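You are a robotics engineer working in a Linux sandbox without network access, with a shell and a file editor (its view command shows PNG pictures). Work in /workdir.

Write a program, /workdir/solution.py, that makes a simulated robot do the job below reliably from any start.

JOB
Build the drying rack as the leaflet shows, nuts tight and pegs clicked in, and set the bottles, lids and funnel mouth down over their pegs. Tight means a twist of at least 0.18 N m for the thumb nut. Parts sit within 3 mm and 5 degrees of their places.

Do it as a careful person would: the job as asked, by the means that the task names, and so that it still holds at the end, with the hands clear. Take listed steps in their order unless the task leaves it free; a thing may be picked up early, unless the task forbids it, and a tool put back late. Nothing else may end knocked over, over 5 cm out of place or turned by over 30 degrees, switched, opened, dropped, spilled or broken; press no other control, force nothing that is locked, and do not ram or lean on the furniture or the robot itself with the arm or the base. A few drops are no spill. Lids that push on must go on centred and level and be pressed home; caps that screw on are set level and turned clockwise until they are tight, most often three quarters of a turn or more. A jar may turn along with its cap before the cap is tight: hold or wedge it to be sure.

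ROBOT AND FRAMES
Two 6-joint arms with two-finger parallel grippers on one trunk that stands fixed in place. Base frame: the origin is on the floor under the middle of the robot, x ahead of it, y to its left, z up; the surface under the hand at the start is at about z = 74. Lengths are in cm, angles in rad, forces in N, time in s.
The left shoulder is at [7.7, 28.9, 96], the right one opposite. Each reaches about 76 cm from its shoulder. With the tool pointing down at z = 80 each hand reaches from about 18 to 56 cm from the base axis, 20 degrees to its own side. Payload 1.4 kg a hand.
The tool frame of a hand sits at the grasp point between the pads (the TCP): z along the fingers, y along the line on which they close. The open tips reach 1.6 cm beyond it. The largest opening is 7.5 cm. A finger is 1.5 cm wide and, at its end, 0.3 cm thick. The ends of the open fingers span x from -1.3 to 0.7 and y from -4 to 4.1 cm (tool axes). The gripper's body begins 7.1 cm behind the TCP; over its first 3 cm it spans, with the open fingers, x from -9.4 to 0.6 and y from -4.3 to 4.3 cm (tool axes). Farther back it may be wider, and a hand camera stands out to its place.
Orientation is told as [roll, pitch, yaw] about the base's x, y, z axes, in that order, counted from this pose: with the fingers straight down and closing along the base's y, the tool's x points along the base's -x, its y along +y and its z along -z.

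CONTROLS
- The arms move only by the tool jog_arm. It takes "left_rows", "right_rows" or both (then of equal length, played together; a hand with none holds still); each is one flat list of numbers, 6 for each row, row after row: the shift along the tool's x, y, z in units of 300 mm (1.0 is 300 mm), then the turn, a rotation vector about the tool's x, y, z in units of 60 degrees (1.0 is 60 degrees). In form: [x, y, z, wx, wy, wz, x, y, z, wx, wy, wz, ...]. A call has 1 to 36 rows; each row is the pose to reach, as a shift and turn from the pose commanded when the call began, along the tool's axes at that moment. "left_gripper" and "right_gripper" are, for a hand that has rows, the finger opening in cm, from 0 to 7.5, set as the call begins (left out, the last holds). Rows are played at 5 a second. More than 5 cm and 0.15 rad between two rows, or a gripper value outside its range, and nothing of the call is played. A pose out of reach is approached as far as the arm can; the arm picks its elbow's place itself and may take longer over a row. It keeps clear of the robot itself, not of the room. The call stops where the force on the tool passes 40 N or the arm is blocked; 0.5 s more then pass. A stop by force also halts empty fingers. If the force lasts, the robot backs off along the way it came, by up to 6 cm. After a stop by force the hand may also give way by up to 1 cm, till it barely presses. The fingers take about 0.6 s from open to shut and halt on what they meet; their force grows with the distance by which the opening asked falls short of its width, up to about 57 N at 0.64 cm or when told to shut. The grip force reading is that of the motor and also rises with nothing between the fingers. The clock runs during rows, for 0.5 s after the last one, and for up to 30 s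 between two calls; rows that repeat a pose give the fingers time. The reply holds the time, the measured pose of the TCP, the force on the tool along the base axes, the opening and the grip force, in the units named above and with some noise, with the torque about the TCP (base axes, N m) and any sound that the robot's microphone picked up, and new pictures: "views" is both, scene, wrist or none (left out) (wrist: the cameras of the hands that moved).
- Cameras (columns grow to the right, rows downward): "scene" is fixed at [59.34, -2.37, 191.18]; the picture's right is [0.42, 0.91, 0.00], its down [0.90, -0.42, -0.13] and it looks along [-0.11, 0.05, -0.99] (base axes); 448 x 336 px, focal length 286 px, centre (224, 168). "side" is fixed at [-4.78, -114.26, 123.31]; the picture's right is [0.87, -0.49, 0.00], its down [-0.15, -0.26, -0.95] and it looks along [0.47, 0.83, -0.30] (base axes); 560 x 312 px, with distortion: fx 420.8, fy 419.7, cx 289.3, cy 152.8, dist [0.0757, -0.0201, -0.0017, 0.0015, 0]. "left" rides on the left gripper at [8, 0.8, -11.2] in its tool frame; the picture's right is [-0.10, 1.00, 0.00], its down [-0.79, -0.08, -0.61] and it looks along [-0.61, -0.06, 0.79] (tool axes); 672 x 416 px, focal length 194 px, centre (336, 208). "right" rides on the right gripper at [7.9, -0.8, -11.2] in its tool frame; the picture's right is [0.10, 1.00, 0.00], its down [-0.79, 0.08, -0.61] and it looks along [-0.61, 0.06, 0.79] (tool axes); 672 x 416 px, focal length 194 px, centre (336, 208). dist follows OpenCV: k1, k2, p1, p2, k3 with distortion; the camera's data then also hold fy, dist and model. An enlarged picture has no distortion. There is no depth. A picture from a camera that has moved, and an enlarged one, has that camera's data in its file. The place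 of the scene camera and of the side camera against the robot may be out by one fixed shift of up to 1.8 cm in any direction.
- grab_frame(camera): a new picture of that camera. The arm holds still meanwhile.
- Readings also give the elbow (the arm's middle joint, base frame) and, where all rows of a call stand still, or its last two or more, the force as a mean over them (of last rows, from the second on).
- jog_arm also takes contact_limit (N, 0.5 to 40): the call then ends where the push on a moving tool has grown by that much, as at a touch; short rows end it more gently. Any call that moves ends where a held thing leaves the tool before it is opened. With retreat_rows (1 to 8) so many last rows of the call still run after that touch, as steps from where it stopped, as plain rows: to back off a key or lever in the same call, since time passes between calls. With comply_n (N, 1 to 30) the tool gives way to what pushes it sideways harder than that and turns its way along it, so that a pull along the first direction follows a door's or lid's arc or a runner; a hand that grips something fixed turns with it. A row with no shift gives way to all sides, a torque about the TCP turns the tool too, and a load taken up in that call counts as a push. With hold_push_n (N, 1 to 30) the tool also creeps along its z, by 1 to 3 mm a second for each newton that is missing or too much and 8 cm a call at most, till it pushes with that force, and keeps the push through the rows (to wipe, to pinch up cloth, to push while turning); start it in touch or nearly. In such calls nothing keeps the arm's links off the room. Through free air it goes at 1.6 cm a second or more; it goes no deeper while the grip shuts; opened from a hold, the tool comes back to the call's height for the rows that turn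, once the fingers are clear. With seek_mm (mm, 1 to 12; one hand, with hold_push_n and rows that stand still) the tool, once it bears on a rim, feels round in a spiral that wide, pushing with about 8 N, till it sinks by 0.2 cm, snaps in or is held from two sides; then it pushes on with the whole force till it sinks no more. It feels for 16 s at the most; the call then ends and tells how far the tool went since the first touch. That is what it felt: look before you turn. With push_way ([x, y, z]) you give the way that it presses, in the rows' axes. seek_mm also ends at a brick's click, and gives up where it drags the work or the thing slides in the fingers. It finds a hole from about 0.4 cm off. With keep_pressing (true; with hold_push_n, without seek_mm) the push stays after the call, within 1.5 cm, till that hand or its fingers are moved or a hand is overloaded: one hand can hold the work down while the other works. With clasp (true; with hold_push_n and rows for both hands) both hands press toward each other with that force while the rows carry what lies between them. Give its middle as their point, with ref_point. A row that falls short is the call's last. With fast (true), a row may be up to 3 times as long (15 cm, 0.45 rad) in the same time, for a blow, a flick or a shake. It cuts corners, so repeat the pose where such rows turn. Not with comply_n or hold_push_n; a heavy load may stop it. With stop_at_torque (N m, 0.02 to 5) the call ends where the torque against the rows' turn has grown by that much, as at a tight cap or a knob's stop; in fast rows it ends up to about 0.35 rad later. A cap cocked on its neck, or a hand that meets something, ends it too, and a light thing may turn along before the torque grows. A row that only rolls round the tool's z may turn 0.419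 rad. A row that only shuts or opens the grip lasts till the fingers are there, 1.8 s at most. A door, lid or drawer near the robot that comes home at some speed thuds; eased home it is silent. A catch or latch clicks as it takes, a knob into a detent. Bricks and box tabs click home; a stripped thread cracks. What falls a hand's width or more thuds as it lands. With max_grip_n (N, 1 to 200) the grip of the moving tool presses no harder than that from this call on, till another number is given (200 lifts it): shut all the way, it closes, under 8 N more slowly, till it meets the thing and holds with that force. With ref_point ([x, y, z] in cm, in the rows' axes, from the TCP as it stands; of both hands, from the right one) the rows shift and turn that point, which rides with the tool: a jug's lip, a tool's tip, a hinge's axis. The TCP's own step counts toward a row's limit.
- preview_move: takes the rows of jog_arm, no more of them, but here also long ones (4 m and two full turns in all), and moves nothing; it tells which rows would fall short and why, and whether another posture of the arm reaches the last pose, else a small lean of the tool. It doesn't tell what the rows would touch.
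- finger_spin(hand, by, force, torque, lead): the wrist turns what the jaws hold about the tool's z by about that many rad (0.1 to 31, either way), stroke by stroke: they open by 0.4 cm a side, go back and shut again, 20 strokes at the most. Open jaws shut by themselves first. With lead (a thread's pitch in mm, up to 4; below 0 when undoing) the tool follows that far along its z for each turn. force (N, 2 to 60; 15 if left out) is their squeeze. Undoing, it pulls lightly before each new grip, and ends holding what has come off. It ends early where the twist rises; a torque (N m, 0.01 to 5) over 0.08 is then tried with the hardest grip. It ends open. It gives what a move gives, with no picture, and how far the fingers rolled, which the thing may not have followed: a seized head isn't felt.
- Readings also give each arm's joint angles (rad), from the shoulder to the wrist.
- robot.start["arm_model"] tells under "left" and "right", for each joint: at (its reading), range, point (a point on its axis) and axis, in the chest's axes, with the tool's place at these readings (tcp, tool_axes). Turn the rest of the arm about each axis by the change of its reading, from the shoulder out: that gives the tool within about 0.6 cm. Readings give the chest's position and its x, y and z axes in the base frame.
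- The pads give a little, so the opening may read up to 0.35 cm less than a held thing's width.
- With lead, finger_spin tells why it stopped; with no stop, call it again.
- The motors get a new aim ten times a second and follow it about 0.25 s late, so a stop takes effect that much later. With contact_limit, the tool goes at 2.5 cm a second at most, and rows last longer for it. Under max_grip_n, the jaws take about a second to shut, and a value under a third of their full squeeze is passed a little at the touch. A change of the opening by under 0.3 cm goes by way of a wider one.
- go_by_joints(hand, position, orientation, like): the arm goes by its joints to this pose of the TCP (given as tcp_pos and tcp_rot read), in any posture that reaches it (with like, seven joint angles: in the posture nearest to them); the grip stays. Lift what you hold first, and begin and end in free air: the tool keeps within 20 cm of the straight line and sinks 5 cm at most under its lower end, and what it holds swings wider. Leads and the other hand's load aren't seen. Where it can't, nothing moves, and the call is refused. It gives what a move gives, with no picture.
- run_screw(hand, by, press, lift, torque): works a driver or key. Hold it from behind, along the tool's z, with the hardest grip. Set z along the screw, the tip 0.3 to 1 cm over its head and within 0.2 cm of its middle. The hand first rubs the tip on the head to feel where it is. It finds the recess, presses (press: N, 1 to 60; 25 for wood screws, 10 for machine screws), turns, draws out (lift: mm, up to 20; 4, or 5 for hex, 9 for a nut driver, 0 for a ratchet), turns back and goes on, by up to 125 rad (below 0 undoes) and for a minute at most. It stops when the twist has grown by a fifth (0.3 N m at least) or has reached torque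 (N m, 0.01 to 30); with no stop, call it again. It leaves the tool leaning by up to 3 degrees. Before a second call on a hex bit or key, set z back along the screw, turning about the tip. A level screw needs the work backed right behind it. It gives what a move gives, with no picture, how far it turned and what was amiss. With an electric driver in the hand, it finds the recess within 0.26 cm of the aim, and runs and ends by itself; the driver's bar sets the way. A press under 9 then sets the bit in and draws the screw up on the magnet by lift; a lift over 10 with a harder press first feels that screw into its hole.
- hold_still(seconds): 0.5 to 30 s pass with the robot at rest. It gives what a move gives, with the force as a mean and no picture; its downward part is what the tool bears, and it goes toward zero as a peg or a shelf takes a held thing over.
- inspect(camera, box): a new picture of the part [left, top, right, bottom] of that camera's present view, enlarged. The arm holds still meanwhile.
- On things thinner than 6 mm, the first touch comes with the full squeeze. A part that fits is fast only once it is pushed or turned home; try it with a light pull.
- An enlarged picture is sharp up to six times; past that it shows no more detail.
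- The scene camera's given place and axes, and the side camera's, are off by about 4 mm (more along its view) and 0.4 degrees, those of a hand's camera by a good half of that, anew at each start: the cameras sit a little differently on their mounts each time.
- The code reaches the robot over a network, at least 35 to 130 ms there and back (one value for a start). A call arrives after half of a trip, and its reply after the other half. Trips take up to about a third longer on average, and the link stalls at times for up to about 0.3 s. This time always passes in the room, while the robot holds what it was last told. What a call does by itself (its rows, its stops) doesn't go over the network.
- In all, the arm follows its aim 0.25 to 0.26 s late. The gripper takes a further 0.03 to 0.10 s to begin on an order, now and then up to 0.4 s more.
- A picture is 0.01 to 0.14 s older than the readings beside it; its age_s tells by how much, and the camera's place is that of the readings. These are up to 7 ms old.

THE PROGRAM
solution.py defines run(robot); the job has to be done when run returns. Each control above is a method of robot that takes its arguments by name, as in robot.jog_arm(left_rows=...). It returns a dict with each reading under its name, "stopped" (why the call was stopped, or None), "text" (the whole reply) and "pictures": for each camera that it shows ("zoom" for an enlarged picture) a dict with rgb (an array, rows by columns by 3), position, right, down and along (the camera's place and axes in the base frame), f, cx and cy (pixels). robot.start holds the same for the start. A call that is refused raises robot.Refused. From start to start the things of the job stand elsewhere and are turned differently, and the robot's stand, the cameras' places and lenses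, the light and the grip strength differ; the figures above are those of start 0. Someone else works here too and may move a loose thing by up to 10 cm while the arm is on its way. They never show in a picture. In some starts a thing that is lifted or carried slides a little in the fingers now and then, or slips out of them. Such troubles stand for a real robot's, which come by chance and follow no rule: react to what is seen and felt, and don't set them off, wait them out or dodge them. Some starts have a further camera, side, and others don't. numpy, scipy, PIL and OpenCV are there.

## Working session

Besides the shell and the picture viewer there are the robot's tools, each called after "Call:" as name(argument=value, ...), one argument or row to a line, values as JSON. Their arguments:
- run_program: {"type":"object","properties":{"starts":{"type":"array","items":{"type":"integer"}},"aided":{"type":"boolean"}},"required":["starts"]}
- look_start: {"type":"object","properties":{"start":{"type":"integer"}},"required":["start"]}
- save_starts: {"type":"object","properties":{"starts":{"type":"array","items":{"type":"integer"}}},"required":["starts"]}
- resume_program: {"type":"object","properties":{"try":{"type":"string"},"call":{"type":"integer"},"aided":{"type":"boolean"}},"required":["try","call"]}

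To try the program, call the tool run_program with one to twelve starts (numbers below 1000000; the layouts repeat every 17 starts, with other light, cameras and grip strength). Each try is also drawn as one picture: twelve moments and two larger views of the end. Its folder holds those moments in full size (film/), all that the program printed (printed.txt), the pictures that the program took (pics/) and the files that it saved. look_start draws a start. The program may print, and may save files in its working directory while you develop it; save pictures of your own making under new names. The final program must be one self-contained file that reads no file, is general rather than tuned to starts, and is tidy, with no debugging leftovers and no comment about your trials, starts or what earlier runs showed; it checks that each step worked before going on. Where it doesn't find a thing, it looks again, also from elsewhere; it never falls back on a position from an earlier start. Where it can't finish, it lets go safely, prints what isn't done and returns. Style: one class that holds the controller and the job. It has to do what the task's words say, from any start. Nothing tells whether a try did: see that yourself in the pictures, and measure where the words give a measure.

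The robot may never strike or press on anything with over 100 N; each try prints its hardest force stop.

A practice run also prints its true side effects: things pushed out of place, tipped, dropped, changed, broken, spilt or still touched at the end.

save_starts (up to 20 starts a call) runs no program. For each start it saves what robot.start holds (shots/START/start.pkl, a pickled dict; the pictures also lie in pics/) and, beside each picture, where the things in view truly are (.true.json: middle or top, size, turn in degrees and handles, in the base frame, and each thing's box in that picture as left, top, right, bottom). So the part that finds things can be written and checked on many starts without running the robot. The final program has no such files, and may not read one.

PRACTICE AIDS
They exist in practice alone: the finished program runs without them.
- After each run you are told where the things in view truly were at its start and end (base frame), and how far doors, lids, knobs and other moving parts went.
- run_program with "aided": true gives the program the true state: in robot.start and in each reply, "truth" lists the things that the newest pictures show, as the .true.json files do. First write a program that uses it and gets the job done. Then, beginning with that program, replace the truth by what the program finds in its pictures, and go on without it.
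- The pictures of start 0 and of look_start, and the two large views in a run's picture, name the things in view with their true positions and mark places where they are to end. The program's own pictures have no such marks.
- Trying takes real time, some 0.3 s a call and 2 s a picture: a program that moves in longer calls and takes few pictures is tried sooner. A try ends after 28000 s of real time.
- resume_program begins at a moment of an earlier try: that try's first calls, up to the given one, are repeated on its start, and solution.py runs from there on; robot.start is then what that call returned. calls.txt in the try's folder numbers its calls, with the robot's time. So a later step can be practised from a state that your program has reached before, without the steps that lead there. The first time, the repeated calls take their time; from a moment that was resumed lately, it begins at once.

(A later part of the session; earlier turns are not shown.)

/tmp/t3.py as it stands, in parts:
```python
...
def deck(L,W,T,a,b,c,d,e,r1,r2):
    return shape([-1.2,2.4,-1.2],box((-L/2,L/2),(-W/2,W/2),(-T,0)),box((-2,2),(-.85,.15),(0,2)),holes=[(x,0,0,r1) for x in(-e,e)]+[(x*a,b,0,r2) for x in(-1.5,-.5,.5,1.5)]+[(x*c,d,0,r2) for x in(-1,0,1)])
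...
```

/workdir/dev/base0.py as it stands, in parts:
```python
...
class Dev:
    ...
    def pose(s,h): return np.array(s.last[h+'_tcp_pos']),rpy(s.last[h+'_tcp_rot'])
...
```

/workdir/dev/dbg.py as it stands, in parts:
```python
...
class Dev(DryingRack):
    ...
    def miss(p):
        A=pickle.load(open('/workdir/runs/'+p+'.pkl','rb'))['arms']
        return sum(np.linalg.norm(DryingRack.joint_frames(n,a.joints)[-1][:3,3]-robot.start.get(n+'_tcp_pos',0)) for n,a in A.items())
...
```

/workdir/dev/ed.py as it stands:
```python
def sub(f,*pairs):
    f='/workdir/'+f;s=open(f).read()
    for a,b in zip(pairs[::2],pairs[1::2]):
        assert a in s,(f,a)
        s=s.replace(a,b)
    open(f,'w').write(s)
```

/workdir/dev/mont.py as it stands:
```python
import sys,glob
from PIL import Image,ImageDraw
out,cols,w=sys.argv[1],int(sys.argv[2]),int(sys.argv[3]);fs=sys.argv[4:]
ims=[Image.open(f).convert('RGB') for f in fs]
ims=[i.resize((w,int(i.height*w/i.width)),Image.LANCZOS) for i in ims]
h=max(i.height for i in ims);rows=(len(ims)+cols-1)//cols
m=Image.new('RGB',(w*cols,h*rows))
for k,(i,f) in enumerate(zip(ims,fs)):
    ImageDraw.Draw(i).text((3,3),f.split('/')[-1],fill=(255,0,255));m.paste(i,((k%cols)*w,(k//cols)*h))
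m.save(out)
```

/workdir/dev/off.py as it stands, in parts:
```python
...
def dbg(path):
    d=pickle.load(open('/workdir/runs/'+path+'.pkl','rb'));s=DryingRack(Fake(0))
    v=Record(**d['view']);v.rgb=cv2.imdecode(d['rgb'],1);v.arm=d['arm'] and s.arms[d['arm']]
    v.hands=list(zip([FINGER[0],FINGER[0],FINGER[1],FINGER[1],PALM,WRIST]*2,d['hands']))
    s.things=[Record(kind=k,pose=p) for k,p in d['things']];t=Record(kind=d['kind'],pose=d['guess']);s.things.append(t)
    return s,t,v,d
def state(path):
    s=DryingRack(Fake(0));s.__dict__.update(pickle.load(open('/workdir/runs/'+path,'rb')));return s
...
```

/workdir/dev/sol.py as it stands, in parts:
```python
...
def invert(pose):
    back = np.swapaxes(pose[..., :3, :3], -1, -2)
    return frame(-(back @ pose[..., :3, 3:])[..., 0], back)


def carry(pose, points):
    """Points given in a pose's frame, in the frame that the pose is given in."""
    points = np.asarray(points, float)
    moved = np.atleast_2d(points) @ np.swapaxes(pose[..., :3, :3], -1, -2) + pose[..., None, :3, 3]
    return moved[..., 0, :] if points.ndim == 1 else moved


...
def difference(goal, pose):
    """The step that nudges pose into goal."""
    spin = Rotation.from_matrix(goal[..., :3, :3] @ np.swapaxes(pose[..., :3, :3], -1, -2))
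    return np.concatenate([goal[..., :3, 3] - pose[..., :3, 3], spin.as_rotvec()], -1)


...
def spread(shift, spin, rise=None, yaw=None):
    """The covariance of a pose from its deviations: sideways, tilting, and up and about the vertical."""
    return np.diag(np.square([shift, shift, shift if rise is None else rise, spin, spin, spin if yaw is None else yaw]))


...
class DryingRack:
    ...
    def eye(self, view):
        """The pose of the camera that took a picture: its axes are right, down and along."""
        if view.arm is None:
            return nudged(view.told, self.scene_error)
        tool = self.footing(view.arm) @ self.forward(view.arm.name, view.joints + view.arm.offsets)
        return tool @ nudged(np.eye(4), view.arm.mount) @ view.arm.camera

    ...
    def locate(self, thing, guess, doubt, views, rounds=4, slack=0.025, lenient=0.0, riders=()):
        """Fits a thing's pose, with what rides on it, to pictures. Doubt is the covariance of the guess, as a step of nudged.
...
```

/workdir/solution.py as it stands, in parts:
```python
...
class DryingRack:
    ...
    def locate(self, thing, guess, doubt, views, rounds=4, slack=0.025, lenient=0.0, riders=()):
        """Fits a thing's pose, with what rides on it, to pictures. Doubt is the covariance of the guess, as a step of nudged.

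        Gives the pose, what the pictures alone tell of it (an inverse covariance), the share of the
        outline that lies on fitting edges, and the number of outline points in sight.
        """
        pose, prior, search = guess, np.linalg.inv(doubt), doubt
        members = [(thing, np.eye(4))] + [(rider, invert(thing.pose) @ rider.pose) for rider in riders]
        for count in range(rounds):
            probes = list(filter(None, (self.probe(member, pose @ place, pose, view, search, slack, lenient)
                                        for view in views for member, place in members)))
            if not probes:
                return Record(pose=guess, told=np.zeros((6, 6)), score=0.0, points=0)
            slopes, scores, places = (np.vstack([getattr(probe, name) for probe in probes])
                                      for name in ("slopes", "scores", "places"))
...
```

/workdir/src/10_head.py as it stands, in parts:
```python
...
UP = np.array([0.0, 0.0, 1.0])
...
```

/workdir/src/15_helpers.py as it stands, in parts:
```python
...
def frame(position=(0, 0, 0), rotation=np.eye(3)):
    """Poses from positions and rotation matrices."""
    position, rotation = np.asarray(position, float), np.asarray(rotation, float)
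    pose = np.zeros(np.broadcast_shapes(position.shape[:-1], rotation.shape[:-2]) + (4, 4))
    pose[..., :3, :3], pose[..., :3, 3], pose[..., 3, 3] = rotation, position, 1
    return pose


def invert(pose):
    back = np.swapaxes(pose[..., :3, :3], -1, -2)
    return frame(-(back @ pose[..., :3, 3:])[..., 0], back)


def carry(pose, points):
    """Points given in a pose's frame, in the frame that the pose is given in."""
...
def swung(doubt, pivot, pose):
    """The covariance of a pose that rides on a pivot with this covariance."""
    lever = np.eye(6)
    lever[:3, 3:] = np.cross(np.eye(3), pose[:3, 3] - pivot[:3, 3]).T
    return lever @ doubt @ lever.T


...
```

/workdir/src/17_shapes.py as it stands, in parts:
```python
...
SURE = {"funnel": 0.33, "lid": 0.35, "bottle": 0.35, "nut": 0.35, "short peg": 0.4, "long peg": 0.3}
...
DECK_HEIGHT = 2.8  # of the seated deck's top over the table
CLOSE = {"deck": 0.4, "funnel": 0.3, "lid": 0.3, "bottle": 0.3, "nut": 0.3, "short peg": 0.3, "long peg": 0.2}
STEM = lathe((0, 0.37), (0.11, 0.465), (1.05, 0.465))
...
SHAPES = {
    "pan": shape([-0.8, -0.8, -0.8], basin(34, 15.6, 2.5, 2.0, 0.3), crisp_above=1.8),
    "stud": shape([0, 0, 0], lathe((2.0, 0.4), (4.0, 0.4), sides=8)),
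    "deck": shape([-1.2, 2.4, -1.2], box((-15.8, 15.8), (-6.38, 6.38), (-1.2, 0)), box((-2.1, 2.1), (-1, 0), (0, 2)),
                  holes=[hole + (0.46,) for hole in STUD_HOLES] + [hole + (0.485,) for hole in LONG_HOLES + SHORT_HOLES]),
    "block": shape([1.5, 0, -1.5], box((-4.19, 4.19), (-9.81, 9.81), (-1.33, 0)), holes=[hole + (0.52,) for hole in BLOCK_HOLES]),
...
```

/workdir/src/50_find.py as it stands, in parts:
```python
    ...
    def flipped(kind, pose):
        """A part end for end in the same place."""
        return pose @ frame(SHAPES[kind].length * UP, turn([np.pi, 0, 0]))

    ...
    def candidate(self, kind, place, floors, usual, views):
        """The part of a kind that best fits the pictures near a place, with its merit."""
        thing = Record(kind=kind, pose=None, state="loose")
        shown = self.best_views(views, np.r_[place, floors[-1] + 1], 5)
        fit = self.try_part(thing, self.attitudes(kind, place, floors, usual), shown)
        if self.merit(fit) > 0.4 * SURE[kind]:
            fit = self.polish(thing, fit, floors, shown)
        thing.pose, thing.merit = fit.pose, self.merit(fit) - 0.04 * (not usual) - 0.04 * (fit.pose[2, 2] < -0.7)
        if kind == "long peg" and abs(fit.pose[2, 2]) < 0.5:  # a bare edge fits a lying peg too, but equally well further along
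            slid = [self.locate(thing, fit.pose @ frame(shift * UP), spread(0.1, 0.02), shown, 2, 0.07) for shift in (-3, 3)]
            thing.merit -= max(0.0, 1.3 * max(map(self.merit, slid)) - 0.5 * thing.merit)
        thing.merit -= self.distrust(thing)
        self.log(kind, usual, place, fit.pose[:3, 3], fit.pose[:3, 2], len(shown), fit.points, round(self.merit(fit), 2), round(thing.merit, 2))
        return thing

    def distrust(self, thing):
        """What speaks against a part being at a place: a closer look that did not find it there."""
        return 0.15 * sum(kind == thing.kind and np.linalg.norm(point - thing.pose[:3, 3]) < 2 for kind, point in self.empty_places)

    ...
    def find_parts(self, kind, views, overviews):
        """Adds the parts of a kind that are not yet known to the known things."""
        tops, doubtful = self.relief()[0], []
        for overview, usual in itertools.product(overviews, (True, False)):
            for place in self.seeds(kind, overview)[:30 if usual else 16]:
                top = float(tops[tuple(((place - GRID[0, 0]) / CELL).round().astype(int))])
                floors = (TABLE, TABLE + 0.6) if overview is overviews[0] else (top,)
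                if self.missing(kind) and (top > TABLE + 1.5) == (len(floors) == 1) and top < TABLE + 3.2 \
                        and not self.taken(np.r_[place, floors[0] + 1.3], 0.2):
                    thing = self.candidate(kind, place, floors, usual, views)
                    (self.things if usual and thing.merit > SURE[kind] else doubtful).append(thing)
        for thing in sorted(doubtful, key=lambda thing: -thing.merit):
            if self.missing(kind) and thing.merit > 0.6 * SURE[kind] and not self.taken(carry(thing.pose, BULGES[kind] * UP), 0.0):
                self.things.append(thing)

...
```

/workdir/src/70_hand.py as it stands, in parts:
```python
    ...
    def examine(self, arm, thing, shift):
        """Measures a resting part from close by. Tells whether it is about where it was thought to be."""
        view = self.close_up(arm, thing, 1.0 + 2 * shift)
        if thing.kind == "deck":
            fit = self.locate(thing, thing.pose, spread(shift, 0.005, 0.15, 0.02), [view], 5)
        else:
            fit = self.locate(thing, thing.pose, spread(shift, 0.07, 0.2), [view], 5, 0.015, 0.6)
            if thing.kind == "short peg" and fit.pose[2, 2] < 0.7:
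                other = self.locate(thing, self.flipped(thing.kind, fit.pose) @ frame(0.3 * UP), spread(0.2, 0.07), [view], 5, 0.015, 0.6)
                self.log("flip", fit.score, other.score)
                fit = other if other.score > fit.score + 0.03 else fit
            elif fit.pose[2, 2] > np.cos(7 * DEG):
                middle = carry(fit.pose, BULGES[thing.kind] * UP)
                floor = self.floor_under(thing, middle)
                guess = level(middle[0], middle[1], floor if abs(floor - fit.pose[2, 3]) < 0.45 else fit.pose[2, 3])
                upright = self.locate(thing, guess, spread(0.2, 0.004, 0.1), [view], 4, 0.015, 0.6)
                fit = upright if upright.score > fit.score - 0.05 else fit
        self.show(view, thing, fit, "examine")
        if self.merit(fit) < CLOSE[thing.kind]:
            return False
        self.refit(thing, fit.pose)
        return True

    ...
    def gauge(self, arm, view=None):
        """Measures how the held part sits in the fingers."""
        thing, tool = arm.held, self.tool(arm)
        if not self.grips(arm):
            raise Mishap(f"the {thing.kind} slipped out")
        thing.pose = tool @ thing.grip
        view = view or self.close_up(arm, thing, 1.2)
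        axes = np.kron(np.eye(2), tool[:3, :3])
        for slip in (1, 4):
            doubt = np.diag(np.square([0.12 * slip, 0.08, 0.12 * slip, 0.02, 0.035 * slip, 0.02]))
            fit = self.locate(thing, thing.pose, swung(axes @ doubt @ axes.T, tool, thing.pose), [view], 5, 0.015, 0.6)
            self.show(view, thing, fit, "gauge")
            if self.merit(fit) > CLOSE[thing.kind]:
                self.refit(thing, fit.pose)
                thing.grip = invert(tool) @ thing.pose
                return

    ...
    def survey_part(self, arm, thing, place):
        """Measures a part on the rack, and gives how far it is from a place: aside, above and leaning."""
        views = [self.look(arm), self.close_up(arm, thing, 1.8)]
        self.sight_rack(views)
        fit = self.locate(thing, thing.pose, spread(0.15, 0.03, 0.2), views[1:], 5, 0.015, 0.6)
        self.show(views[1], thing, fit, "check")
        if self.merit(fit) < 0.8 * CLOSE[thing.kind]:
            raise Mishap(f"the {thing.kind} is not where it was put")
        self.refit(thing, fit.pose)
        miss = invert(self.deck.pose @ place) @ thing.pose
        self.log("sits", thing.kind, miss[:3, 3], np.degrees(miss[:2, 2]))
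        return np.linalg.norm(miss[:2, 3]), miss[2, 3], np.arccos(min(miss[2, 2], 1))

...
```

```bash
cd /workdir; cat src/80_job* src/99_run*; cat dev/dbg.py; cat dev/off.py; cat dev/brief.sh
```

```text
    # ------------------------------------------------------------------ the steps of the job

    def bring(self, kind, place, height):
        """Brings a part to a height over a place in the deck's frame. Gives its arm, and the place as it is spun."""
        arm, goal = self.fetch(kind, self.deck.pose @ place)
        self.travel(arm, self.holding(arm, raised(goal, height)))
        return arm, invert(self.deck.pose) @ goal

    def mount_deck(self):
        """Lays the deck on the pan's studs, its row of four holes away from the robot."""
        def seat():
            return raised(self.pan.pose, DECK_HEIGHT) @ level(0, 0, 0, np.pi * (self.pan.pose[0, 1] < 0))

        arm, _ = self.fetch("deck", seat())
        deck, pan = arm.held, self.pan
        fit = self.locate(pan, pan.pose, spread(0.15, 0.002, 0.05, 0.005), [self.look(None, carry(pan.pose, SHAPES["pan"].corners * 1.2))])
        self.log("pan", fit.score, fit.points, difference(fit.pose, pan.pose))
        if fit.points > 30 and (fit.score < 0.3 or np.linalg.norm((fit.pose - pan.pose)[:2, 3]) > 0.4):
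            raise Mishap("the pan is not where it was")
        self.travel(arm, self.holding(arm, raised(seat(), 5.0)))
        self.gauge(arm)
        self.settle(arm, self.holding(arm, raised(seat(), 2.9)))
        self.gauge(arm)
        if not self.tap_in(arm, seat(), 2.4, 1.95, 9.0):
            raise Mishap("the deck did not find its studs")
        deck.home = seat()
        for height in (1.2, 0.0):
            self.slide(arm, self.holding(arm, raised(seat(), height)), 3.0, push=(deck.grip[:3, 3], 3, 3))
        self.release(arm)
        deck.pose, view = seat(), self.look(arm)
        fits = [self.locate(thing, thing.pose, swung(spread(0.25, 0.006), view.eye, pan.pose), [view], 5) for thing in (deck, pan)]
        self.log("seated", [(round(fit.score, 2), fit.points) for fit in fits], difference(fits[0].pose, fits[1].pose))
        if min(fit.score for fit in fits) < 0.25 or np.linalg.norm((fits[0].pose - fits[1].pose)[:2, 3]) > 0.7:
            raise Mishap("the deck is not seated")
        return deck

    def start_nut(self, place):
        """Sets a thumb nut on a stud."""
        arm, place = self.bring("nut", place, 4.5)
        nut = arm.held
        if not any(self.tap_in(arm, self.line_up(arm, place, heights), 1.2, 0.87) for heights in ((3.0, 1.7), (1.9,))):
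            raise Mishap("the nut did not find its stud")
        nut.home = self.deck.pose @ place
        self.release(arm)
        if self.survey_part(arm, nut, place)[0] > ASTRAY["nut"]:
            raise Mishap("the nut does not sit on its stud")
        nut.state, nut.turned = "started", 0.0
        return nut

    def widest_stroke(self, nut, goal):
        """The arm and the grasp that can turn a nut farthest, with the nut's first and last spin."""
        relief, strokes = self.relief(nut), []
        grasps, widths, tilts, drawbacks = self.grasps("nut")
        for arm in self.arms.values():
            costs, poses = self.stances(arm, "nut", goal, grasps, widths, relief, NARROW, 48)
            for grasp, drawback, row in zip(grasps, drawbacks, np.roll(costs, 24, 1)):
                edges = np.flatnonzero(np.diff(np.r_[0, row < 2.2, 0])).reshape(-1, 2)
                strokes += [Record(arm=arm, grasp=grasp, first=yaw_of(poses[end - 25]), span=(end - 1 - begin) * 7.5 * DEG,
                                   drawback=drawback + row[begin:end].mean()) for begin, end in edges]
        if not strokes:
            raise Mishap("the nut is out of reach")
        return max(strokes, key=lambda stroke: stroke.span - stroke.drawback)

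    def tighten(self, nut, place):
        """Screws a nut down stroke by stroke, till it resists the turn with well over the twist that is asked for."""
        stroke = self.widest_stroke(nut, self.deck.pose @ place)
        arm, unseen = stroke.arm, np.inf
        self.log("stroke", arm.name, np.degrees(stroke.span), stroke.grasp[:3, 2:].T)

        def tools(angles, lift=0.0):
            centre = (self.deck.pose @ place)[:3, 3] + (max(NUT_REST - PITCH * nut.turned / (2 * np.pi), 0) + lift) * UP
            return frame(centre, turn(np.multiply.outer(stroke.first - angles, UP))) @ stroke.grasp

        def twist(angles, **options):
            return self.follow(arm, self.joints_for(arm, tools(angles))[0], push=([0, 0, 1], 2.0, 2.0), **options)

        angles = np.linspace(0, stroke.span, 25)
        while nut.turned < 75:
            if unseen > 9:
                self.reach_in(arm, tools(0.0, 3.0), nut.width + 1.6)
                self.sight_rack([self.look(arm), self.close_up(arm, nut, 4.0)])
                self.slide(arm, tools(0.0, 1.0))
                unseen = 0.0
            self.settle(arm, tools(0.0), 0.12, 2)
            self.fingers(arm, 0.0)
            if abs(arm.gap - nut.width) > 0.5:
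                nut.state = "loose"
                raise Mishap("the nut is not on its stud")
            whole, angle = twist(angles[1:], stop_at_torque=0.35), stroke.span
            if not whole:
                angle = (0.3 - difference(self.tool(arm), tools(0.0))[5]) % (2 * np.pi) - 0.3
                for further in np.arange(1, 5) * 6 * DEG:
                    twist(np.array([angle + further]), rest=2)
                    self.log("twist", np.degrees([angle, further]), arm.moment)
                    if not 0.2 < arm.moment[2] < TIGHT:
                        break
            tight = not whole and arm.moment[2] >= TIGHT
            nut.turned, unseen = nut.turned + max(angle, 0.5), unseen + (angle if whole else np.inf)
            self.log("stroked", whole, arm.gap, np.degrees(nut.turned), arm.moment, arm.force)
            self.relax(arm)
            self.fingers(arm, nut.width + 1.6)
            if unseen > 9:
                self.rise(arm, 3.0)
            else:
                self.follow(arm, self.joints_for(arm, tools(angles[-2::-1]))[0], rest=1)
            if tight:
                return
        raise Failed("a nut does not get tight")

    def fit_nut(self, place):
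        nut = next((thing for thing in self.things if thing.state == "started"), None) or self.start_nut(place)
        self.tighten(nut, place)
        nut.pose = self.deck.pose @ place
        return nut

    def fit_peg(self, kind, place):
        """Sets a peg in a hole and presses it till it clicks."""
        arm, place = self.bring(kind, place, 4.5)
        peg, self.heard = arm.held, ""
        if not any(self.tap_in(arm, self.line_up(arm, place, heights), 1.0, 0.6, 6.0) for heights in ((3.0, 1.5), (1.7,))):
            raise Mishap("the peg did not find its hole")
        peg.home = self.deck.pose @ place
        for force in (13, 19, 26):
            if "snap" not in self.heard:
                self.slide(arm, self.holding(arm, self.deck.pose @ place), 2.0, push=(peg.grip[:3, 3], 6, force), rest=2)
                self.log("pressed", force, difference(self.tool(arm) @ peg.grip, self.deck.pose @ place) * [1, 1, 1, 57, 57, 57], self.heard)
        self.release(arm)
        peg.pose = self.deck.pose @ place
        if "snap" not in self.heard and self.survey_part(arm, peg, place)[1] > 0.15:
            raise Mishap("the peg did not click")
        return peg

    def fit_cover(self, kind, place):
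        """Sets a bottle, a lid or the funnel mouth down over a peg."""
        arm, place = self.bring(kind, place, COVERS[kind] + 2.5)
        cover = arm.held
        self.set_down(arm, self.line_up(arm, place, (COVERS[kind] + 1.2, 1.2)))
        aside, above, lean = self.survey_part(arm, cover, place)
        if aside > ASTRAY[kind] or above > 0.6 or lean > 4 * DEG:
            raise Mishap(f"the {kind} does not sit right")
        return cover

    @staticmethod
    def place(step):
        """Where a step's part belongs, in the deck's frame."""
        kind, hole = STEPS[step]
        return frame(np.array(hole) - ("peg" in kind) * UP)

    def install(self, step):
        """Does one step of the leaflet."""
        kind, place = STEPS[step][0], self.place(step)
        if kind == "deck":
            thing = self.mount_deck()
        elif kind == "nut":
            thing = self.fit_nut(place)
        elif kind in COVERS:
            thing = self.fit_cover(kind, place)
        else:
            thing = self.fit_peg(kind, place)
        thing.state, self.done[step], self.shunned = "placed", thing, []

    def open_steps(self):
        return [step for step in range(len(STEPS)) if step not in self.done or self.done[step].state != "placed"]

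    def clear_hands(self):
        """Puts back what a hand still holds, and takes both hands away from the table."""
        for arm in self.arms.values():
            if arm.held is not None and not self.grips(arm):
                arm.held = None
            thing = arm.held
            if thing is not None:
                thing.returns += 1
                if thing.returns > 2 or np.linalg.norm((self.tool(arm) @ thing.grip - thing.home)[:3, 3]) < 1.2:
                    self.release(arm)
                else:
                    self.rise(arm, 3.0)
                    self.put_down(arm, thing.home)
            elif self.tool(arm)[2, 3] < TABLE + 14:
                self.fingers(arm, arm.gap + NARROW)
                self.rise(arm, 4.0)
        for arm in self.arms.values():
            self.park(arm)

    def work(self):
        """Does the job. After a mishap it clears its hands, looks everything over and goes on from there."""
        mishaps, unsure, inspected = Counter(), False, False
        try:
            while True:
                step = min(self.open_steps(), default=None)
                try:
                    if unsure:
                        self.clear_hands()
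                        if self.deck is not None:
                            self.take_stock(step)
                        unsure = False
                    elif self.deck is None:
                        self.survey()
                    elif step is not None:
                        self.log("STEP", step, STEPS[step][0])
                        self.install(step)
                        self.save(str(step))
                        inspected = False
                    elif not inspected:
                        unsure = inspected = True
                    else:
                        break
                except Mishap as mishap:
                    self.log("MISHAP", mishap)
                    mishaps[step], unsure = mishaps[step] + 1, True
                    self.shunned += self.tried[-1:]
                    if mishaps[step] > 7:
                        raise Failed(mishap) from mishap
        except (Failed, self.robot.Refused) as error:
            print(f"Stopped: {error}. Not done:", ", ".join(STEPS[step][0] for step in self.open_steps()))
        for _ in range(4):
            with suppress(Mishap, self.robot.Refused):
                self.clear_hands()
                break


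def run(robot):
    DryingRack(robot).work()


import sys,pickle,time,traceback,os
np.set_printoptions(precision=2,suppress=True,linewidth=200)
class Counting:
    def __init__(s,r): s.r=r;s.n=0;s.start=r.start;s.Refused=r.Refused
    def __getattr__(s,k):
        f=getattr(s.r,k)
        def g(**a):
            s.n+=1;return f(**a)
        return g
class Dev(DryingRack):
    shown=0
    def log(s,*w):
        print(f"[{s.reply.get('time_s',0):.0f}s #{s.robot.n}]",*[round(float(x),3) if isinstance(x,(float,np.floating)) else ' '.join(str(x).split()) for x in w],file=s.out,flush=True)
    def show(s,view,thing,fit,tag):
        s.shown+=1;old=thing.pose
        s.log(f'  ({s.shown})',tag,thing.kind,'score',round(fit.score,2),fit.points,'moved',difference(fit.pose,old)*[1,1,1,57,57,57] if old is not None else '')
        im=view.rgb.copy();P=s.outline(SHAPES[thing.kind],fit.pose,view)[0];P=P[~s.covered(view,P,thing)]
        for u in s.project(view,P)[0]: cv2.circle(im,tuple(np.rint((u-.5)*16).astype(int)),14,(255,0,255),-1,cv2.LINE_AA,4)
        cv2.putText(im,f'{s.shown} {tag} {fit.score:.2f}',(4,18),0,.6,(255,255,0),2)
        os.makedirs('dbg',exist_ok=True);cv2.imwrite(f'dbg/{s.shown:03d}.jpg',im[...,::-1])
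        d=lambda x:{k:v for k,v in vars(x).items() if k not in('arm','rgb','hands')}
        pickle.dump(dict(view=d(view),rgb=cv2.imencode('.png',view.rgb)[1],hands=[p for _,p in view.hands],arm=view.arm and view.arm.name,kind=thing.kind,tag=tag,guess=old,pose=fit.pose,score=fit.score,things=[(t.kind,t.pose) for t in s.things if t is not thing]),open(f'dbg/{s.shown:03d}.pkl','wb'))
    def save(s,name):
        views=s.__dict__.pop('views',None)
        if views:
            for v in views: v.rgb=cv2.imencode('.png',v.rgb)[1]
            pickle.dump((s.arms,s.scene_error,s.things,views),open(name+'.pkl','wb'))
        pickle.dump({k:v for k,v in vars(s).items() if k not in('robot','out','reply','grasp_sets')},open(f'state_{name}.pkl','wb'));s.log('SAVED',name,'call',s.robot.n)
def start(robot,state=None):
    robot=Counting(robot)
    if state:
        s=Dev.__new__(Dev);s.__dict__.update(pickle.load(open(state,'rb')));s.robot=robot;s.grasp_sets={};s.reply=robot.start;s.heard='';[s.__dict__.setdefault(k,v) for k,v in dict(empty_places=[],tried=[],shunned=[],done={},rounds=1).items()];[a.__dict__.setdefault('drag',np.zeros(6)) for a in s.arms.values()];s.deck=next(t for t in s.things if t.kind=='deck')
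    else: s=Dev(robot)
    s.out=open('out.txt','w');return s
def steps(s): s.work()
def run(robot):
    s=None
    try: s=begin(robot);steps(s)
    except Exception: traceback.print_exc(file=s.out if s else sys.stdout)
    if s: s.log('END');s.out.close()
def begin(robot): return start(robot)
def resume(robot,*paths):
    # picks the saved state whose joints match the robot's
    def miss(p):
        A=pickle.load(open('/workdir/runs/'+p+'.pkl','rb'))['arms']
        return sum(np.linalg.norm(DryingRack.joint_frames(n,a.joints)[-1][:3,3]-robot.start.get(n+'_tcp_pos',0)) for n,a in A.items())
    return start(robot,'/workdir/runs/'+min(paths,key=miss)+'.pkl')
# offline helpers
import sys,importlib,pickle,time
sys.path.insert(0,'/workdir/dev')
import numpy as np,cv2
from sol import *
import sol,data
np.set_printoptions(precision=2,suppress=True,linewidth=200)
KIND={'drip pan':'pan','peg deck':'deck','wide-mouth bottle':'bottle','deep lid':'lid','small funnel':'funnel','thumb nut':'nut','long peg':'long peg','short peg':'short peg'}
class Fake:
    Refused=Exception
    def __init__(s,start): s.start=pickle.load(open(f'/workdir/shots/{start%17}/start.pkl','rb'))
def rack(start,run='008'):
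    s=DryingRack(Fake(start));truth,d=data.load(start,run);views=[]
    for tag,cam,p,j in d:
        a=s.arms.get(cam)
        if a: a.joints,a.play,a.gap=j
        v=s.keep(p,a);v.tag=tag;v.cam=cam;views.append(v)
    return s,truth,views
def tpose(t):
    k=KIND[t['name']];c=np.array(t['centre'],float)
    if k=='pan': return level(c[0],c[1],74,t['yaw']*DEG)
    if k=='deck': return level(c[0],c[1],c[2]-.4,t['yaw']*DEG)
    if k=='bottle': return along(c+[4.4,0,0],[-1,0,0])
    return level(c[0],c[1],c[2]-SHAPES[k].length/2)
def sig(*a): return np.diag(np.square(np.array(a,float))+1e-8)
def draw(s,view,items,scale=1,crop=None):
    im=view.rgb.copy()
    if scale!=1: im=cv2.resize(im,None,fx=scale,fy=scale,interpolation=cv2.INTER_CUBIC)
    allp=[]
    for th,pose in items:
        P=s.outline(SHAPES[th.kind],pose,view)[0];P=P[~s.covered(view,P,th)]
        for u in s.project(view,P)[0]:
            allp.append(u*scale);cv2.circle(im,tuple(np.rint((u*scale-.5)*16).astype(int)),12,(255,0,255),-1,cv2.LINE_AA,4)
    if crop and allp:
        c=(np.min(allp,0)+np.max(allp,0))/2;h=max(np.ptp(allp,axis=0).max()/2*1.25,20)
        im=cv2.resize(cv2.getRectSubPix(im,(int(2*h),int(2*h)),tuple(c)),(crop,crop),interpolation=cv2.INTER_AREA)
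    return im
def stations(V): return [V[:9]]+[V[i:i+3] for i in range(9,len(V),3)]
def calib(s,V,log=False):
    St=stations(V)
    for k in LANDMARK_HEIGHTS:
        t=s.find_landmark(k,St[0])
        if t: s.things.append(t)
        elif log: print('not found',k)
    for sh,sp in ((1,2.5*DEG),(.3,.4*DEG)):
        S=[]
        for st in St: S+=s.sight_landmarks(st,*((sh,sp) if st[0].arm else (.3,.003)))
        m=s.calibrate(S)
        for v in V: v.eye=s.eye(v)
    return S,m
def cal(st):
    s,truth,V=rack(st);s.scene_error,A,s.things=pickle.load(open(f'/workdir/dev/cal/{st}.pkl','rb'))
    for a,x in zip(s.arms.values(),A): a.offsets,a.base,a.mount=x
    for v in V: v.eye=s.eye(v)
    T={t['name']:t for t in truth};s.fix=s.things[0].pose@invert(tpose(T['drip pan']))
    return s,truth,V
ALL=(0,1,2,3,5,6,8,10,12,13,15,16)
def dbg(path):
    d=pickle.load(open('/workdir/runs/'+path+'.pkl','rb'));s=DryingRack(Fake(0))
    v=Record(**d['view']);v.rgb=cv2.imdecode(d['rgb'],1);v.arm=d['arm'] and s.arms[d['arm']]
    v.hands=list(zip([FINGER[0],FINGER[0],FINGER[1],FINGER[1],PALM,WRIST]*2,d['hands']))
    s.things=[Record(kind=k,pose=p) for k,p in d['things']];t=Record(kind=d['kind'],pose=d['guess']);s.things.append(t)
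    return s,t,v,d
def state(path):
    s=DryingRack(Fake(0));s.__dict__.update(pickle.load(open('/workdir/runs/'+path,'rb')));return s
def survey(run):
    s=state(run+'/state_survey.pkl');s.arms,s.scene_error,s.things,V=pickle.load(open('/workdir/runs/'+run+'/survey.pkl','rb'))
    s.pan=s.things[1]
    for v in V: v.rgb=cv2.imdecode(v.rgb,1)
    return s,V
DryingRack.log=lambda s,*a:None
DryingRack.show=lambda s,*a:None
#!/bin/bash
# brief.sh run  -> one line per step with mishaps/stops
cd /workdir/runs; for d in $1*; do echo "== $d $(tail -1 $d/out.txt | cut -c1-60) steps: $(grep -c 'SAVED [0-9]' $d/out.txt)"; awk '/\] STEP/{st=$4" "$5" "$6} /MISHAP|Error|Traceback/{print "   "st": "$0} /STOP/&&!/torque grew/{print "   "st": "$0}' $d/out.txt | cut -c1-${2:-190} | head -${3:-14}; cat $d/printed.txt | head -3; done
```

```bash
cd /workdir; ls runs/037_start13/*.pkl | head -30; cat > dev/x1.py <<'E'
from off import *
import glob,os
for f in sorted(glob.glob('/workdir/runs/037_start13/state_*.pkl'),key=os.path.getmtime):
    s=state('037_start13/'+os.path.basename(f))
    R=s.deck.pose[:3,:3];print(os.path.basename(f),np.abs(R.T@R-np.eye(3)).max(), [np.abs(t.pose[:3,:3].T@t.pose[:3,:3]-np.eye(3)).max().round(4) for t in s.things if t.kind in('bottle','pan')])
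E
dev/py dev/x1.py; grep -n "examine bottle\|MISHAP" runs/037_start13/out.txt | cut -c1-170
```

```text
runs/037_start13/state_10.pkl
runs/037_start13/state_11.pkl
runs/037_start13/state_stock14.pkl
runs/037_start13/state_stock5.pkl
runs/037_start13/state_stock6.pkl
runs/037_start13/state_stock7.pkl
runs/037_start13/state_stock8.pkl
runs/037_start13/state_stock9.pkl
runs/037_start13/stock14.pkl
runs/037_start13/stock5.pkl
runs/037_start13/stock6.pkl
runs/037_start13/stock7.pkl
runs/037_start13/stock8.pkl
runs/037_start13/stock9.pkl
46:[1434s #36] (99) examine bottle score 0.35 83 moved [ 0.21 0. 0.09 -1.28 -1.38 0.22]
47:[1434s #36] MISHAP the bottle is not where it was
106:[1533s #108] (100) examine bottle score 0.44 85 moved [ 0.28 -0.01 -0.1 0.04 -0.29 0.05]
108:[1536s #111] (101) examine bottle score 0.39 84 moved [ 0.1 0.01 -0.12 -0.56 -0.13 0.05]
132:[1576s #132] (106) examine bottle score 0.31 82 moved [ 0.51 0.03 -0.25 -0.88 0.5 -1.02]
133:[1576s #132] MISHAP the bottle is not where it was
171:[1671s #208] (107) examine bottle score 0.37 82 moved [ 0.56 0.18 -0.13 -0.94 1.81 -1.12]
172:[1671s #208] MISHAP the bottle is not where it was
237:[1772s #280] (108) examine bottle score 0.48 84 moved [ 0.16 -0.1 -0.2 0.06 3.28 -0.45]
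239:[1776s #283] (109) examine bottle score 0.39 84 moved [ 0.1 -0.05 -0.05 -0.74 -0.08 0.05]
266:[1819s #303] (114) examine bottle score 0.46 76 moved [-0.73 0.03 0.29 0.23 -0.32 0.1 ]
268:[1822s #306] (115) examine bottle score 0.64 59 moved [-0.01 -0.15 0.04 -0.34 -0.05 -0.04]
305:[1868s #335] (123) examine bottle score 0.43 75 moved [ 0.22 -0.32 0.07 -1.18 -0.69 -0.54]
307:[1872s #338] (124) examine bottle score 0.41 81 moved [ 0.15 0.01 -0.1 0.07 -0.03 0.04]
332:[1911s #361] (128) examine bottle score 0.43 77 moved [ 0.42 0.36 0.21 10.95 -3.65 -2.2 ]
334:[1915s #364] (129) examine bottle score 0.41 80 moved [ 0.1 0.13 0.02 0.94 0.69 -1.16]
366:[1946s #388] MISHAP the bottle does not sit right
427:[2040s #458] (140) examine bottle score 0.45 70 moved [-0.01 -0.15 -0.08 -0.08 0.36 50.89]
429:[2044s #461] (141) examine bottle score 0.31 62 moved [-0.02 0.09 -0.05 0.3 0.18 50.89]
445:[2057s #470] MISHAP the rack is not where it was
535:[2194s #560] MISHAP the rack is not where it was
565:[2277s #636] MISHAP the deck was not found
585:[2365s #703] MISHAP the deck was not found
605:[2457s #770] MISHAP the deck was not found
625:[2547s #837] MISHAP the deck was not found
695:[2682s #918] MISHAP the rack is not where it was
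725:[2763s #994] MISHAP the deck was not found
745:[2852s #1061] MISHAP the deck was not found
python3.13: can't open file '/workdir/dev/dev/x1.py': [Errno 2] No such file or directory
```

```bash
cd /workdir; cat dev/py; dev/py x1.py; python3 dev/mont.py /tmp/m.jpg 2 672 runs/037_start13/dbg/{099,100,106,107}.jpg
```

```text
#!/bin/bash
cd /workdir/dev; OMP_NUM_THREADS=1 OPENBLAS_NUM_THREADS=1 PYTHONPATH=/workdir/dev:$PYTHONPATH python3 "$@"
state_10.pkl 2.032994329703719e-05 [np.float64(0.0), np.float64(0.0), np.float64(0.0), np.float64(0.0)]
state_stock5.pkl 6.09885879029326e-05 [np.float64(0.0001), np.float64(0.0), np.float64(0.0), np.float64(0.0)]
state_stock6.pkl 0.0001829545864190374 [np.float64(0.0002), np.float64(0.0), np.float64(0.0), np.float64(0.0)]
state_stock7.pkl 0.0005487631800368264 [np.float64(0.0005), np.float64(0.0), np.float64(0.0)]
state_11.pkl 0.004381668649785286 [np.float64(0.0044), np.float64(0.0), np.float64(0.0)]
state_stock8.pkl 0.10001928487671707 [np.float64(0.1), np.float64(0.0), np.float64(0.0899)]
state_stock9.pkl 0.271001551812477 [np.float64(0.271), np.float64(0.0), np.float64(0.0)]
state_stock14.pkl 0.46844758502772366 [np.float64(0.4684), np.float64(0.0), np.float64(0.0)]
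```

View /tmp/m.jpg

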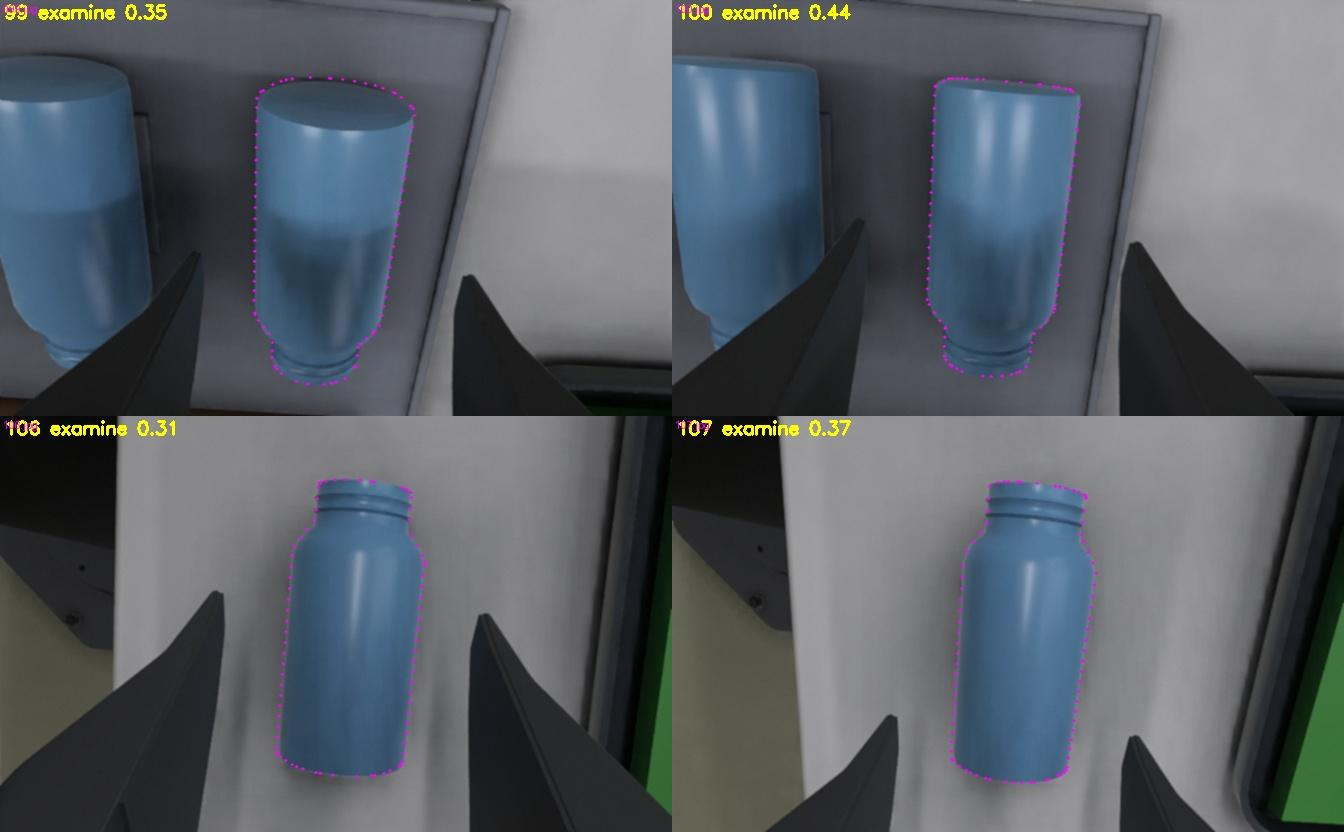

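```bash
cd /workdir; cat > dev/x1.py <<'E'
from off import *
for n in ('099','100','106','107','128'):
    s,t,v,d=dbg('037_start13/dbg/'+n)
    for slack in (.015,.025,.04):
        f=s.locate(t,t.pose,spread(.35,.07,.2),[v],5,slack,.6)
        print(n,slack,round(f.score,2),f.points,difference(f.pose,t.pose)*[1,1,1,57,57,57],f.probes[0].step)
    if n in('099','106'):
        L=carry(invert(f.pose),f.probes[0].points);g=np.linalg.norm(f.probes[0].slopes[:,:3],axis=1)
        print(' '.join(f'{z:.1f}:{m/k:.2f}/{w:.1f}' for z,m,k,w in list(zip(L[:,2],f.misses,g,f.weights))[::2]))
E
dev/py x1.py
```

```text
099 0.015 0.35 83 [ 0.21  0.    0.09 -1.28 -1.38  0.22] 0.75
099 0.025 0.47 83 [ 0.34  0.01 -0.06 -0.2  -0.18  0.31] 0.840946688195426
099 0.04 0.61 83 [ 0.34  0.01 -0.05  0.81 -0.27  0.3 ] 1.3459912062500976
0.6:0.05/0.3 0.6:0.06/0.2 -0.0:-0.01/0.7 -0.0:-0.01/0.7 -0.0:0.00/0.8 -0.0:-0.00/0.8 -0.0:-0.01/0.7 -0.0:-0.00/0.7 8.8:-0.01/0.5 2.0:0.03/0.4 1.7:0.07/0.2 8.3:-0.00/0.9 7.6:0.00/0.9 6.9:0.00/0.9 6.2:0.00/0.9 5.5:-0.00/0.9 4.8:-0.01/0.8 4.1:-0.00/0.8 3.4:-0.00/0.8 2.7:-0.00/0.8 8.6:-0.02/0.6 8.6:-0.01/0.3 8.8:-0.01/0.6 8.7:0.00/0.2 8.8:-0.00/0.5 8.8:-0.01/0.4 8.6:0.01/0.3 8.6:-0.01/0.5 7.9:0.00/0.8 7.2:0.00/0.8 6.4:0.00/0.8 5.7:0.00/0.8 5.0:0.00/0.6 4.3:0.00/0.6 3.6:0.00/0.6 2.9:0.00/0.7 2.2:0.00/0.7 2.0:-0.01/0.7 1.8:-0.04/0.3 8.8:0.02/0.4 8.8:-0.00/0.5 8.8:-0.00/0.5
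100 0.015 0.44 85 [ 0.28 -0.01 -0.1   0.04 -0.29  0.05] 0.75
100 0.025 0.47 85 [ 0.28 -0.01 -0.1   0.07 -0.28  0.04] 0.8147926508831866
100 0.04 0.62 85 [ 0.28 -0.01 -0.09  0.09 -0.33  0.04] 1.3042260200242668
106 0.015 0.31 82 [ 0.51  0.03 -0.25 -0.88  0.5  -1.02] 0.75
106 0.025 0.34 82 [ 0.52  0.03 -0.25 -1.21  0.3  -1.08] 0.8004347311840578
106 0.04 0.46 82 [ 0.47  0.03 -0.18  0.43  5.71 -0.39] 1.2800806248214127
-0.0:0.02/0.8 -0.0:0.01/0.9 -0.0:-0.02/0.6 0.4:0.01/0.5 0.1:-0.02/0.7 0.8:0.03/0.5 -0.0:0.02/0.7 -0.0:0.02/0.6 -0.0:-0.01/0.6 8.8:-0.03/0.6 8.1:-0.05/0.3 7.4:-0.06/0.2 6.7:-0.06/0.2 6.0:-0.06/0.2 5.3:0.01/0.3 4.7:0.01/0.3 4.0:-0.07/0.1 3.3:0.00/0.6 2.6:0.01/0.4 8.6:-0.06/0.2 8.8:0.02/0.6 1.4:-0.09/0.0 2.0:-0.11/0.0 8.6:-0.10/0.0 8.8:0.02/0.8 8.6:-0.03/0.6 2.5:-0.02/0.7 3.2:-0.01/0.7 3.9:-0.02/0.6 4.5:0.04/0.4 5.2:-0.02/0.6 5.9:-0.03/0.5 6.6:-0.02/0.7 7.3:-0.03/0.6 8.0:-0.01/0.8 2.0:-0.06/0.2 8.8:0.04/0.5 1.9:-0.03/0.5 1.3:-0.07/0.1 8.8:-0.00/0.8 8.8:0.05/0.3
107 0.015 0.37 82 [ 0.56  0.18 -0.13 -0.94  1.81 -1.12] 0.75
107 0.025 0.39 85 [ 0.56  0.17 -0.17 -1.37  0.33 -1.14] 0.7970677929502723
107 0.04 0.51 82 [ 0.53  0.18 -0.13 -0.75  2.79 -0.81] 1.2677230952073988
128 0.015 0.43 77 [ 0.42  0.36  0.21 10.95 -3.65 -2.2 ] 0.75
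128 0.025 0.51 75 [ 0.27  0.53  0.37 11.27 -3.77 -1.29] 0.9403013179744719
128 0.04 0.6 75 [ 0.3   0.52  0.34 11.27 -3.99  1.14] 1.5146101774530503
```

```bash
cd /workdir; cat dev/ed.py; python3 - <<'E'
import sys;sys.path.insert(0,'dev')
from ed import sub
sub('src/15_helpers.py','''def invert(pose):
    back = np.swapaxes(pose[..., :3, :3], -1, -2)
    return frame(-(back @ pose[..., :3, 3:])[..., 0], back)


''','')
sub('src/10_head.py','import numpy as np\n','import numpy as np\nfrom numpy.linalg import inv as invert\n')
sub('src/70_hand.py','''    @staticmethod
    def refit(''','''    def fit_closely(self, thing, guess, doubt, view):
        """Fits a part to a close-up, the more loosely the larger it is."""
        return self.locate(thing, guess, doubt, [view], 5, np.clip(0.016 * SHAPES[thing.kind].radius, 0.015, 0.035), 0.6)

    @staticmethod
    def refit(''',
'self.locate(thing, thing.pose, spread(shift, 0.07, 0.2), [view], 5, 0.015, 0.6)','self.fit_closely(thing, thing.pose, spread(shift, 0.07, 0.2), view)',
'self.locate(thing, self.flipped(thing.kind, fit.pose) @ frame(0.3 * UP), spread(0.2, 0.07), [view], 5, 0.015, 0.6)','self.fit_closely(thing, self.flipped(thing.kind, fit.pose) @ frame(0.3 * UP), spread(0.2, 0.07), view)',
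'self.locate(thing, guess, spread(0.2, 0.004, 0.1), [view], 4, 0.015, 0.6)','self.fit_closely(thing, guess, spread(0.2, 0.004, 0.1), view)',
'self.locate(thing, thing.pose, swung(axes @ doubt @ axes.T, tool, thing.pose), [view], 5, 0.015, 0.6)','self.fit_closely(thing, thing.pose, swung(axes @ doubt @ axes.T, tool, thing.pose), view)',
'self.locate(thing, thing.pose, spread(0.15, 0.03, 0.2), views[1:], 5, 0.015, 0.6)','self.fit_closely(thing, thing.pose, spread(0.15, 0.03, 0.2), views[1])',
'np.arccos(min(miss[2, 2], 1))','np.arctan2(np.linalg.norm(miss[:2, 2]), miss[2, 2])')
sub('src/17_shapes.py','"lid": 0.3, "bottle": 0.3, "nut": 0.3, "short peg": 0.3, "long peg": 0.2}','"lid": 0.3, "bottle": 0.25, "nut": 0.3, "short peg": 0.3, "long peg": 0.2}')
sub('src/50_find.py','''        thing.merit -= self.distrust(thing)
''','',
'usual and thing.merit > SURE[kind] else','usual and thing.merit - self.distrust(thing) > SURE[kind] else',
'key=lambda thing: -thing.merit)','key=lambda thing: self.distrust(thing) - thing.merit)')
E
grep -n "linalg.inv" src/* | wc -l; sed -i 's/np\.linalg\.inv(/invert(/g' src/*.py; dev/build.sh dev/dbg.py; tail -5 solution.py; free -m; df -h /workdir | tail -1; du -sh runs
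```

```text
def sub(f,*pairs):
    f='/workdir/'+f;s=open(f).read()
    for a,b in zip(pairs[::2],pairs[1::2]):
        assert a in s,(f,a)
        s=s.replace(a,b)
    open(f,'w').write(s)
4
    # picks the saved state whose joints match the robot's
    def miss(p):
        A=pickle.load(open('/workdir/runs/'+p+'.pkl','rb'))['arms']
        return sum(np.linalg.norm(DryingRack.joint_frames(n,a.joints)[-1][:3,3]-robot.start.get(n+'_tcp_pos',0)) for n,a in A.items())
    return start(robot,'/workdir/runs/'+min(paths,key=miss)+'.pkl')
               total        used        free      shared  buff/cache   available
Mem:            3984         356        3405          13         450        3627
Swap:              0           0           0
/dev/vda        252G  4.3G   77G   6% /
2.9G	runs
```

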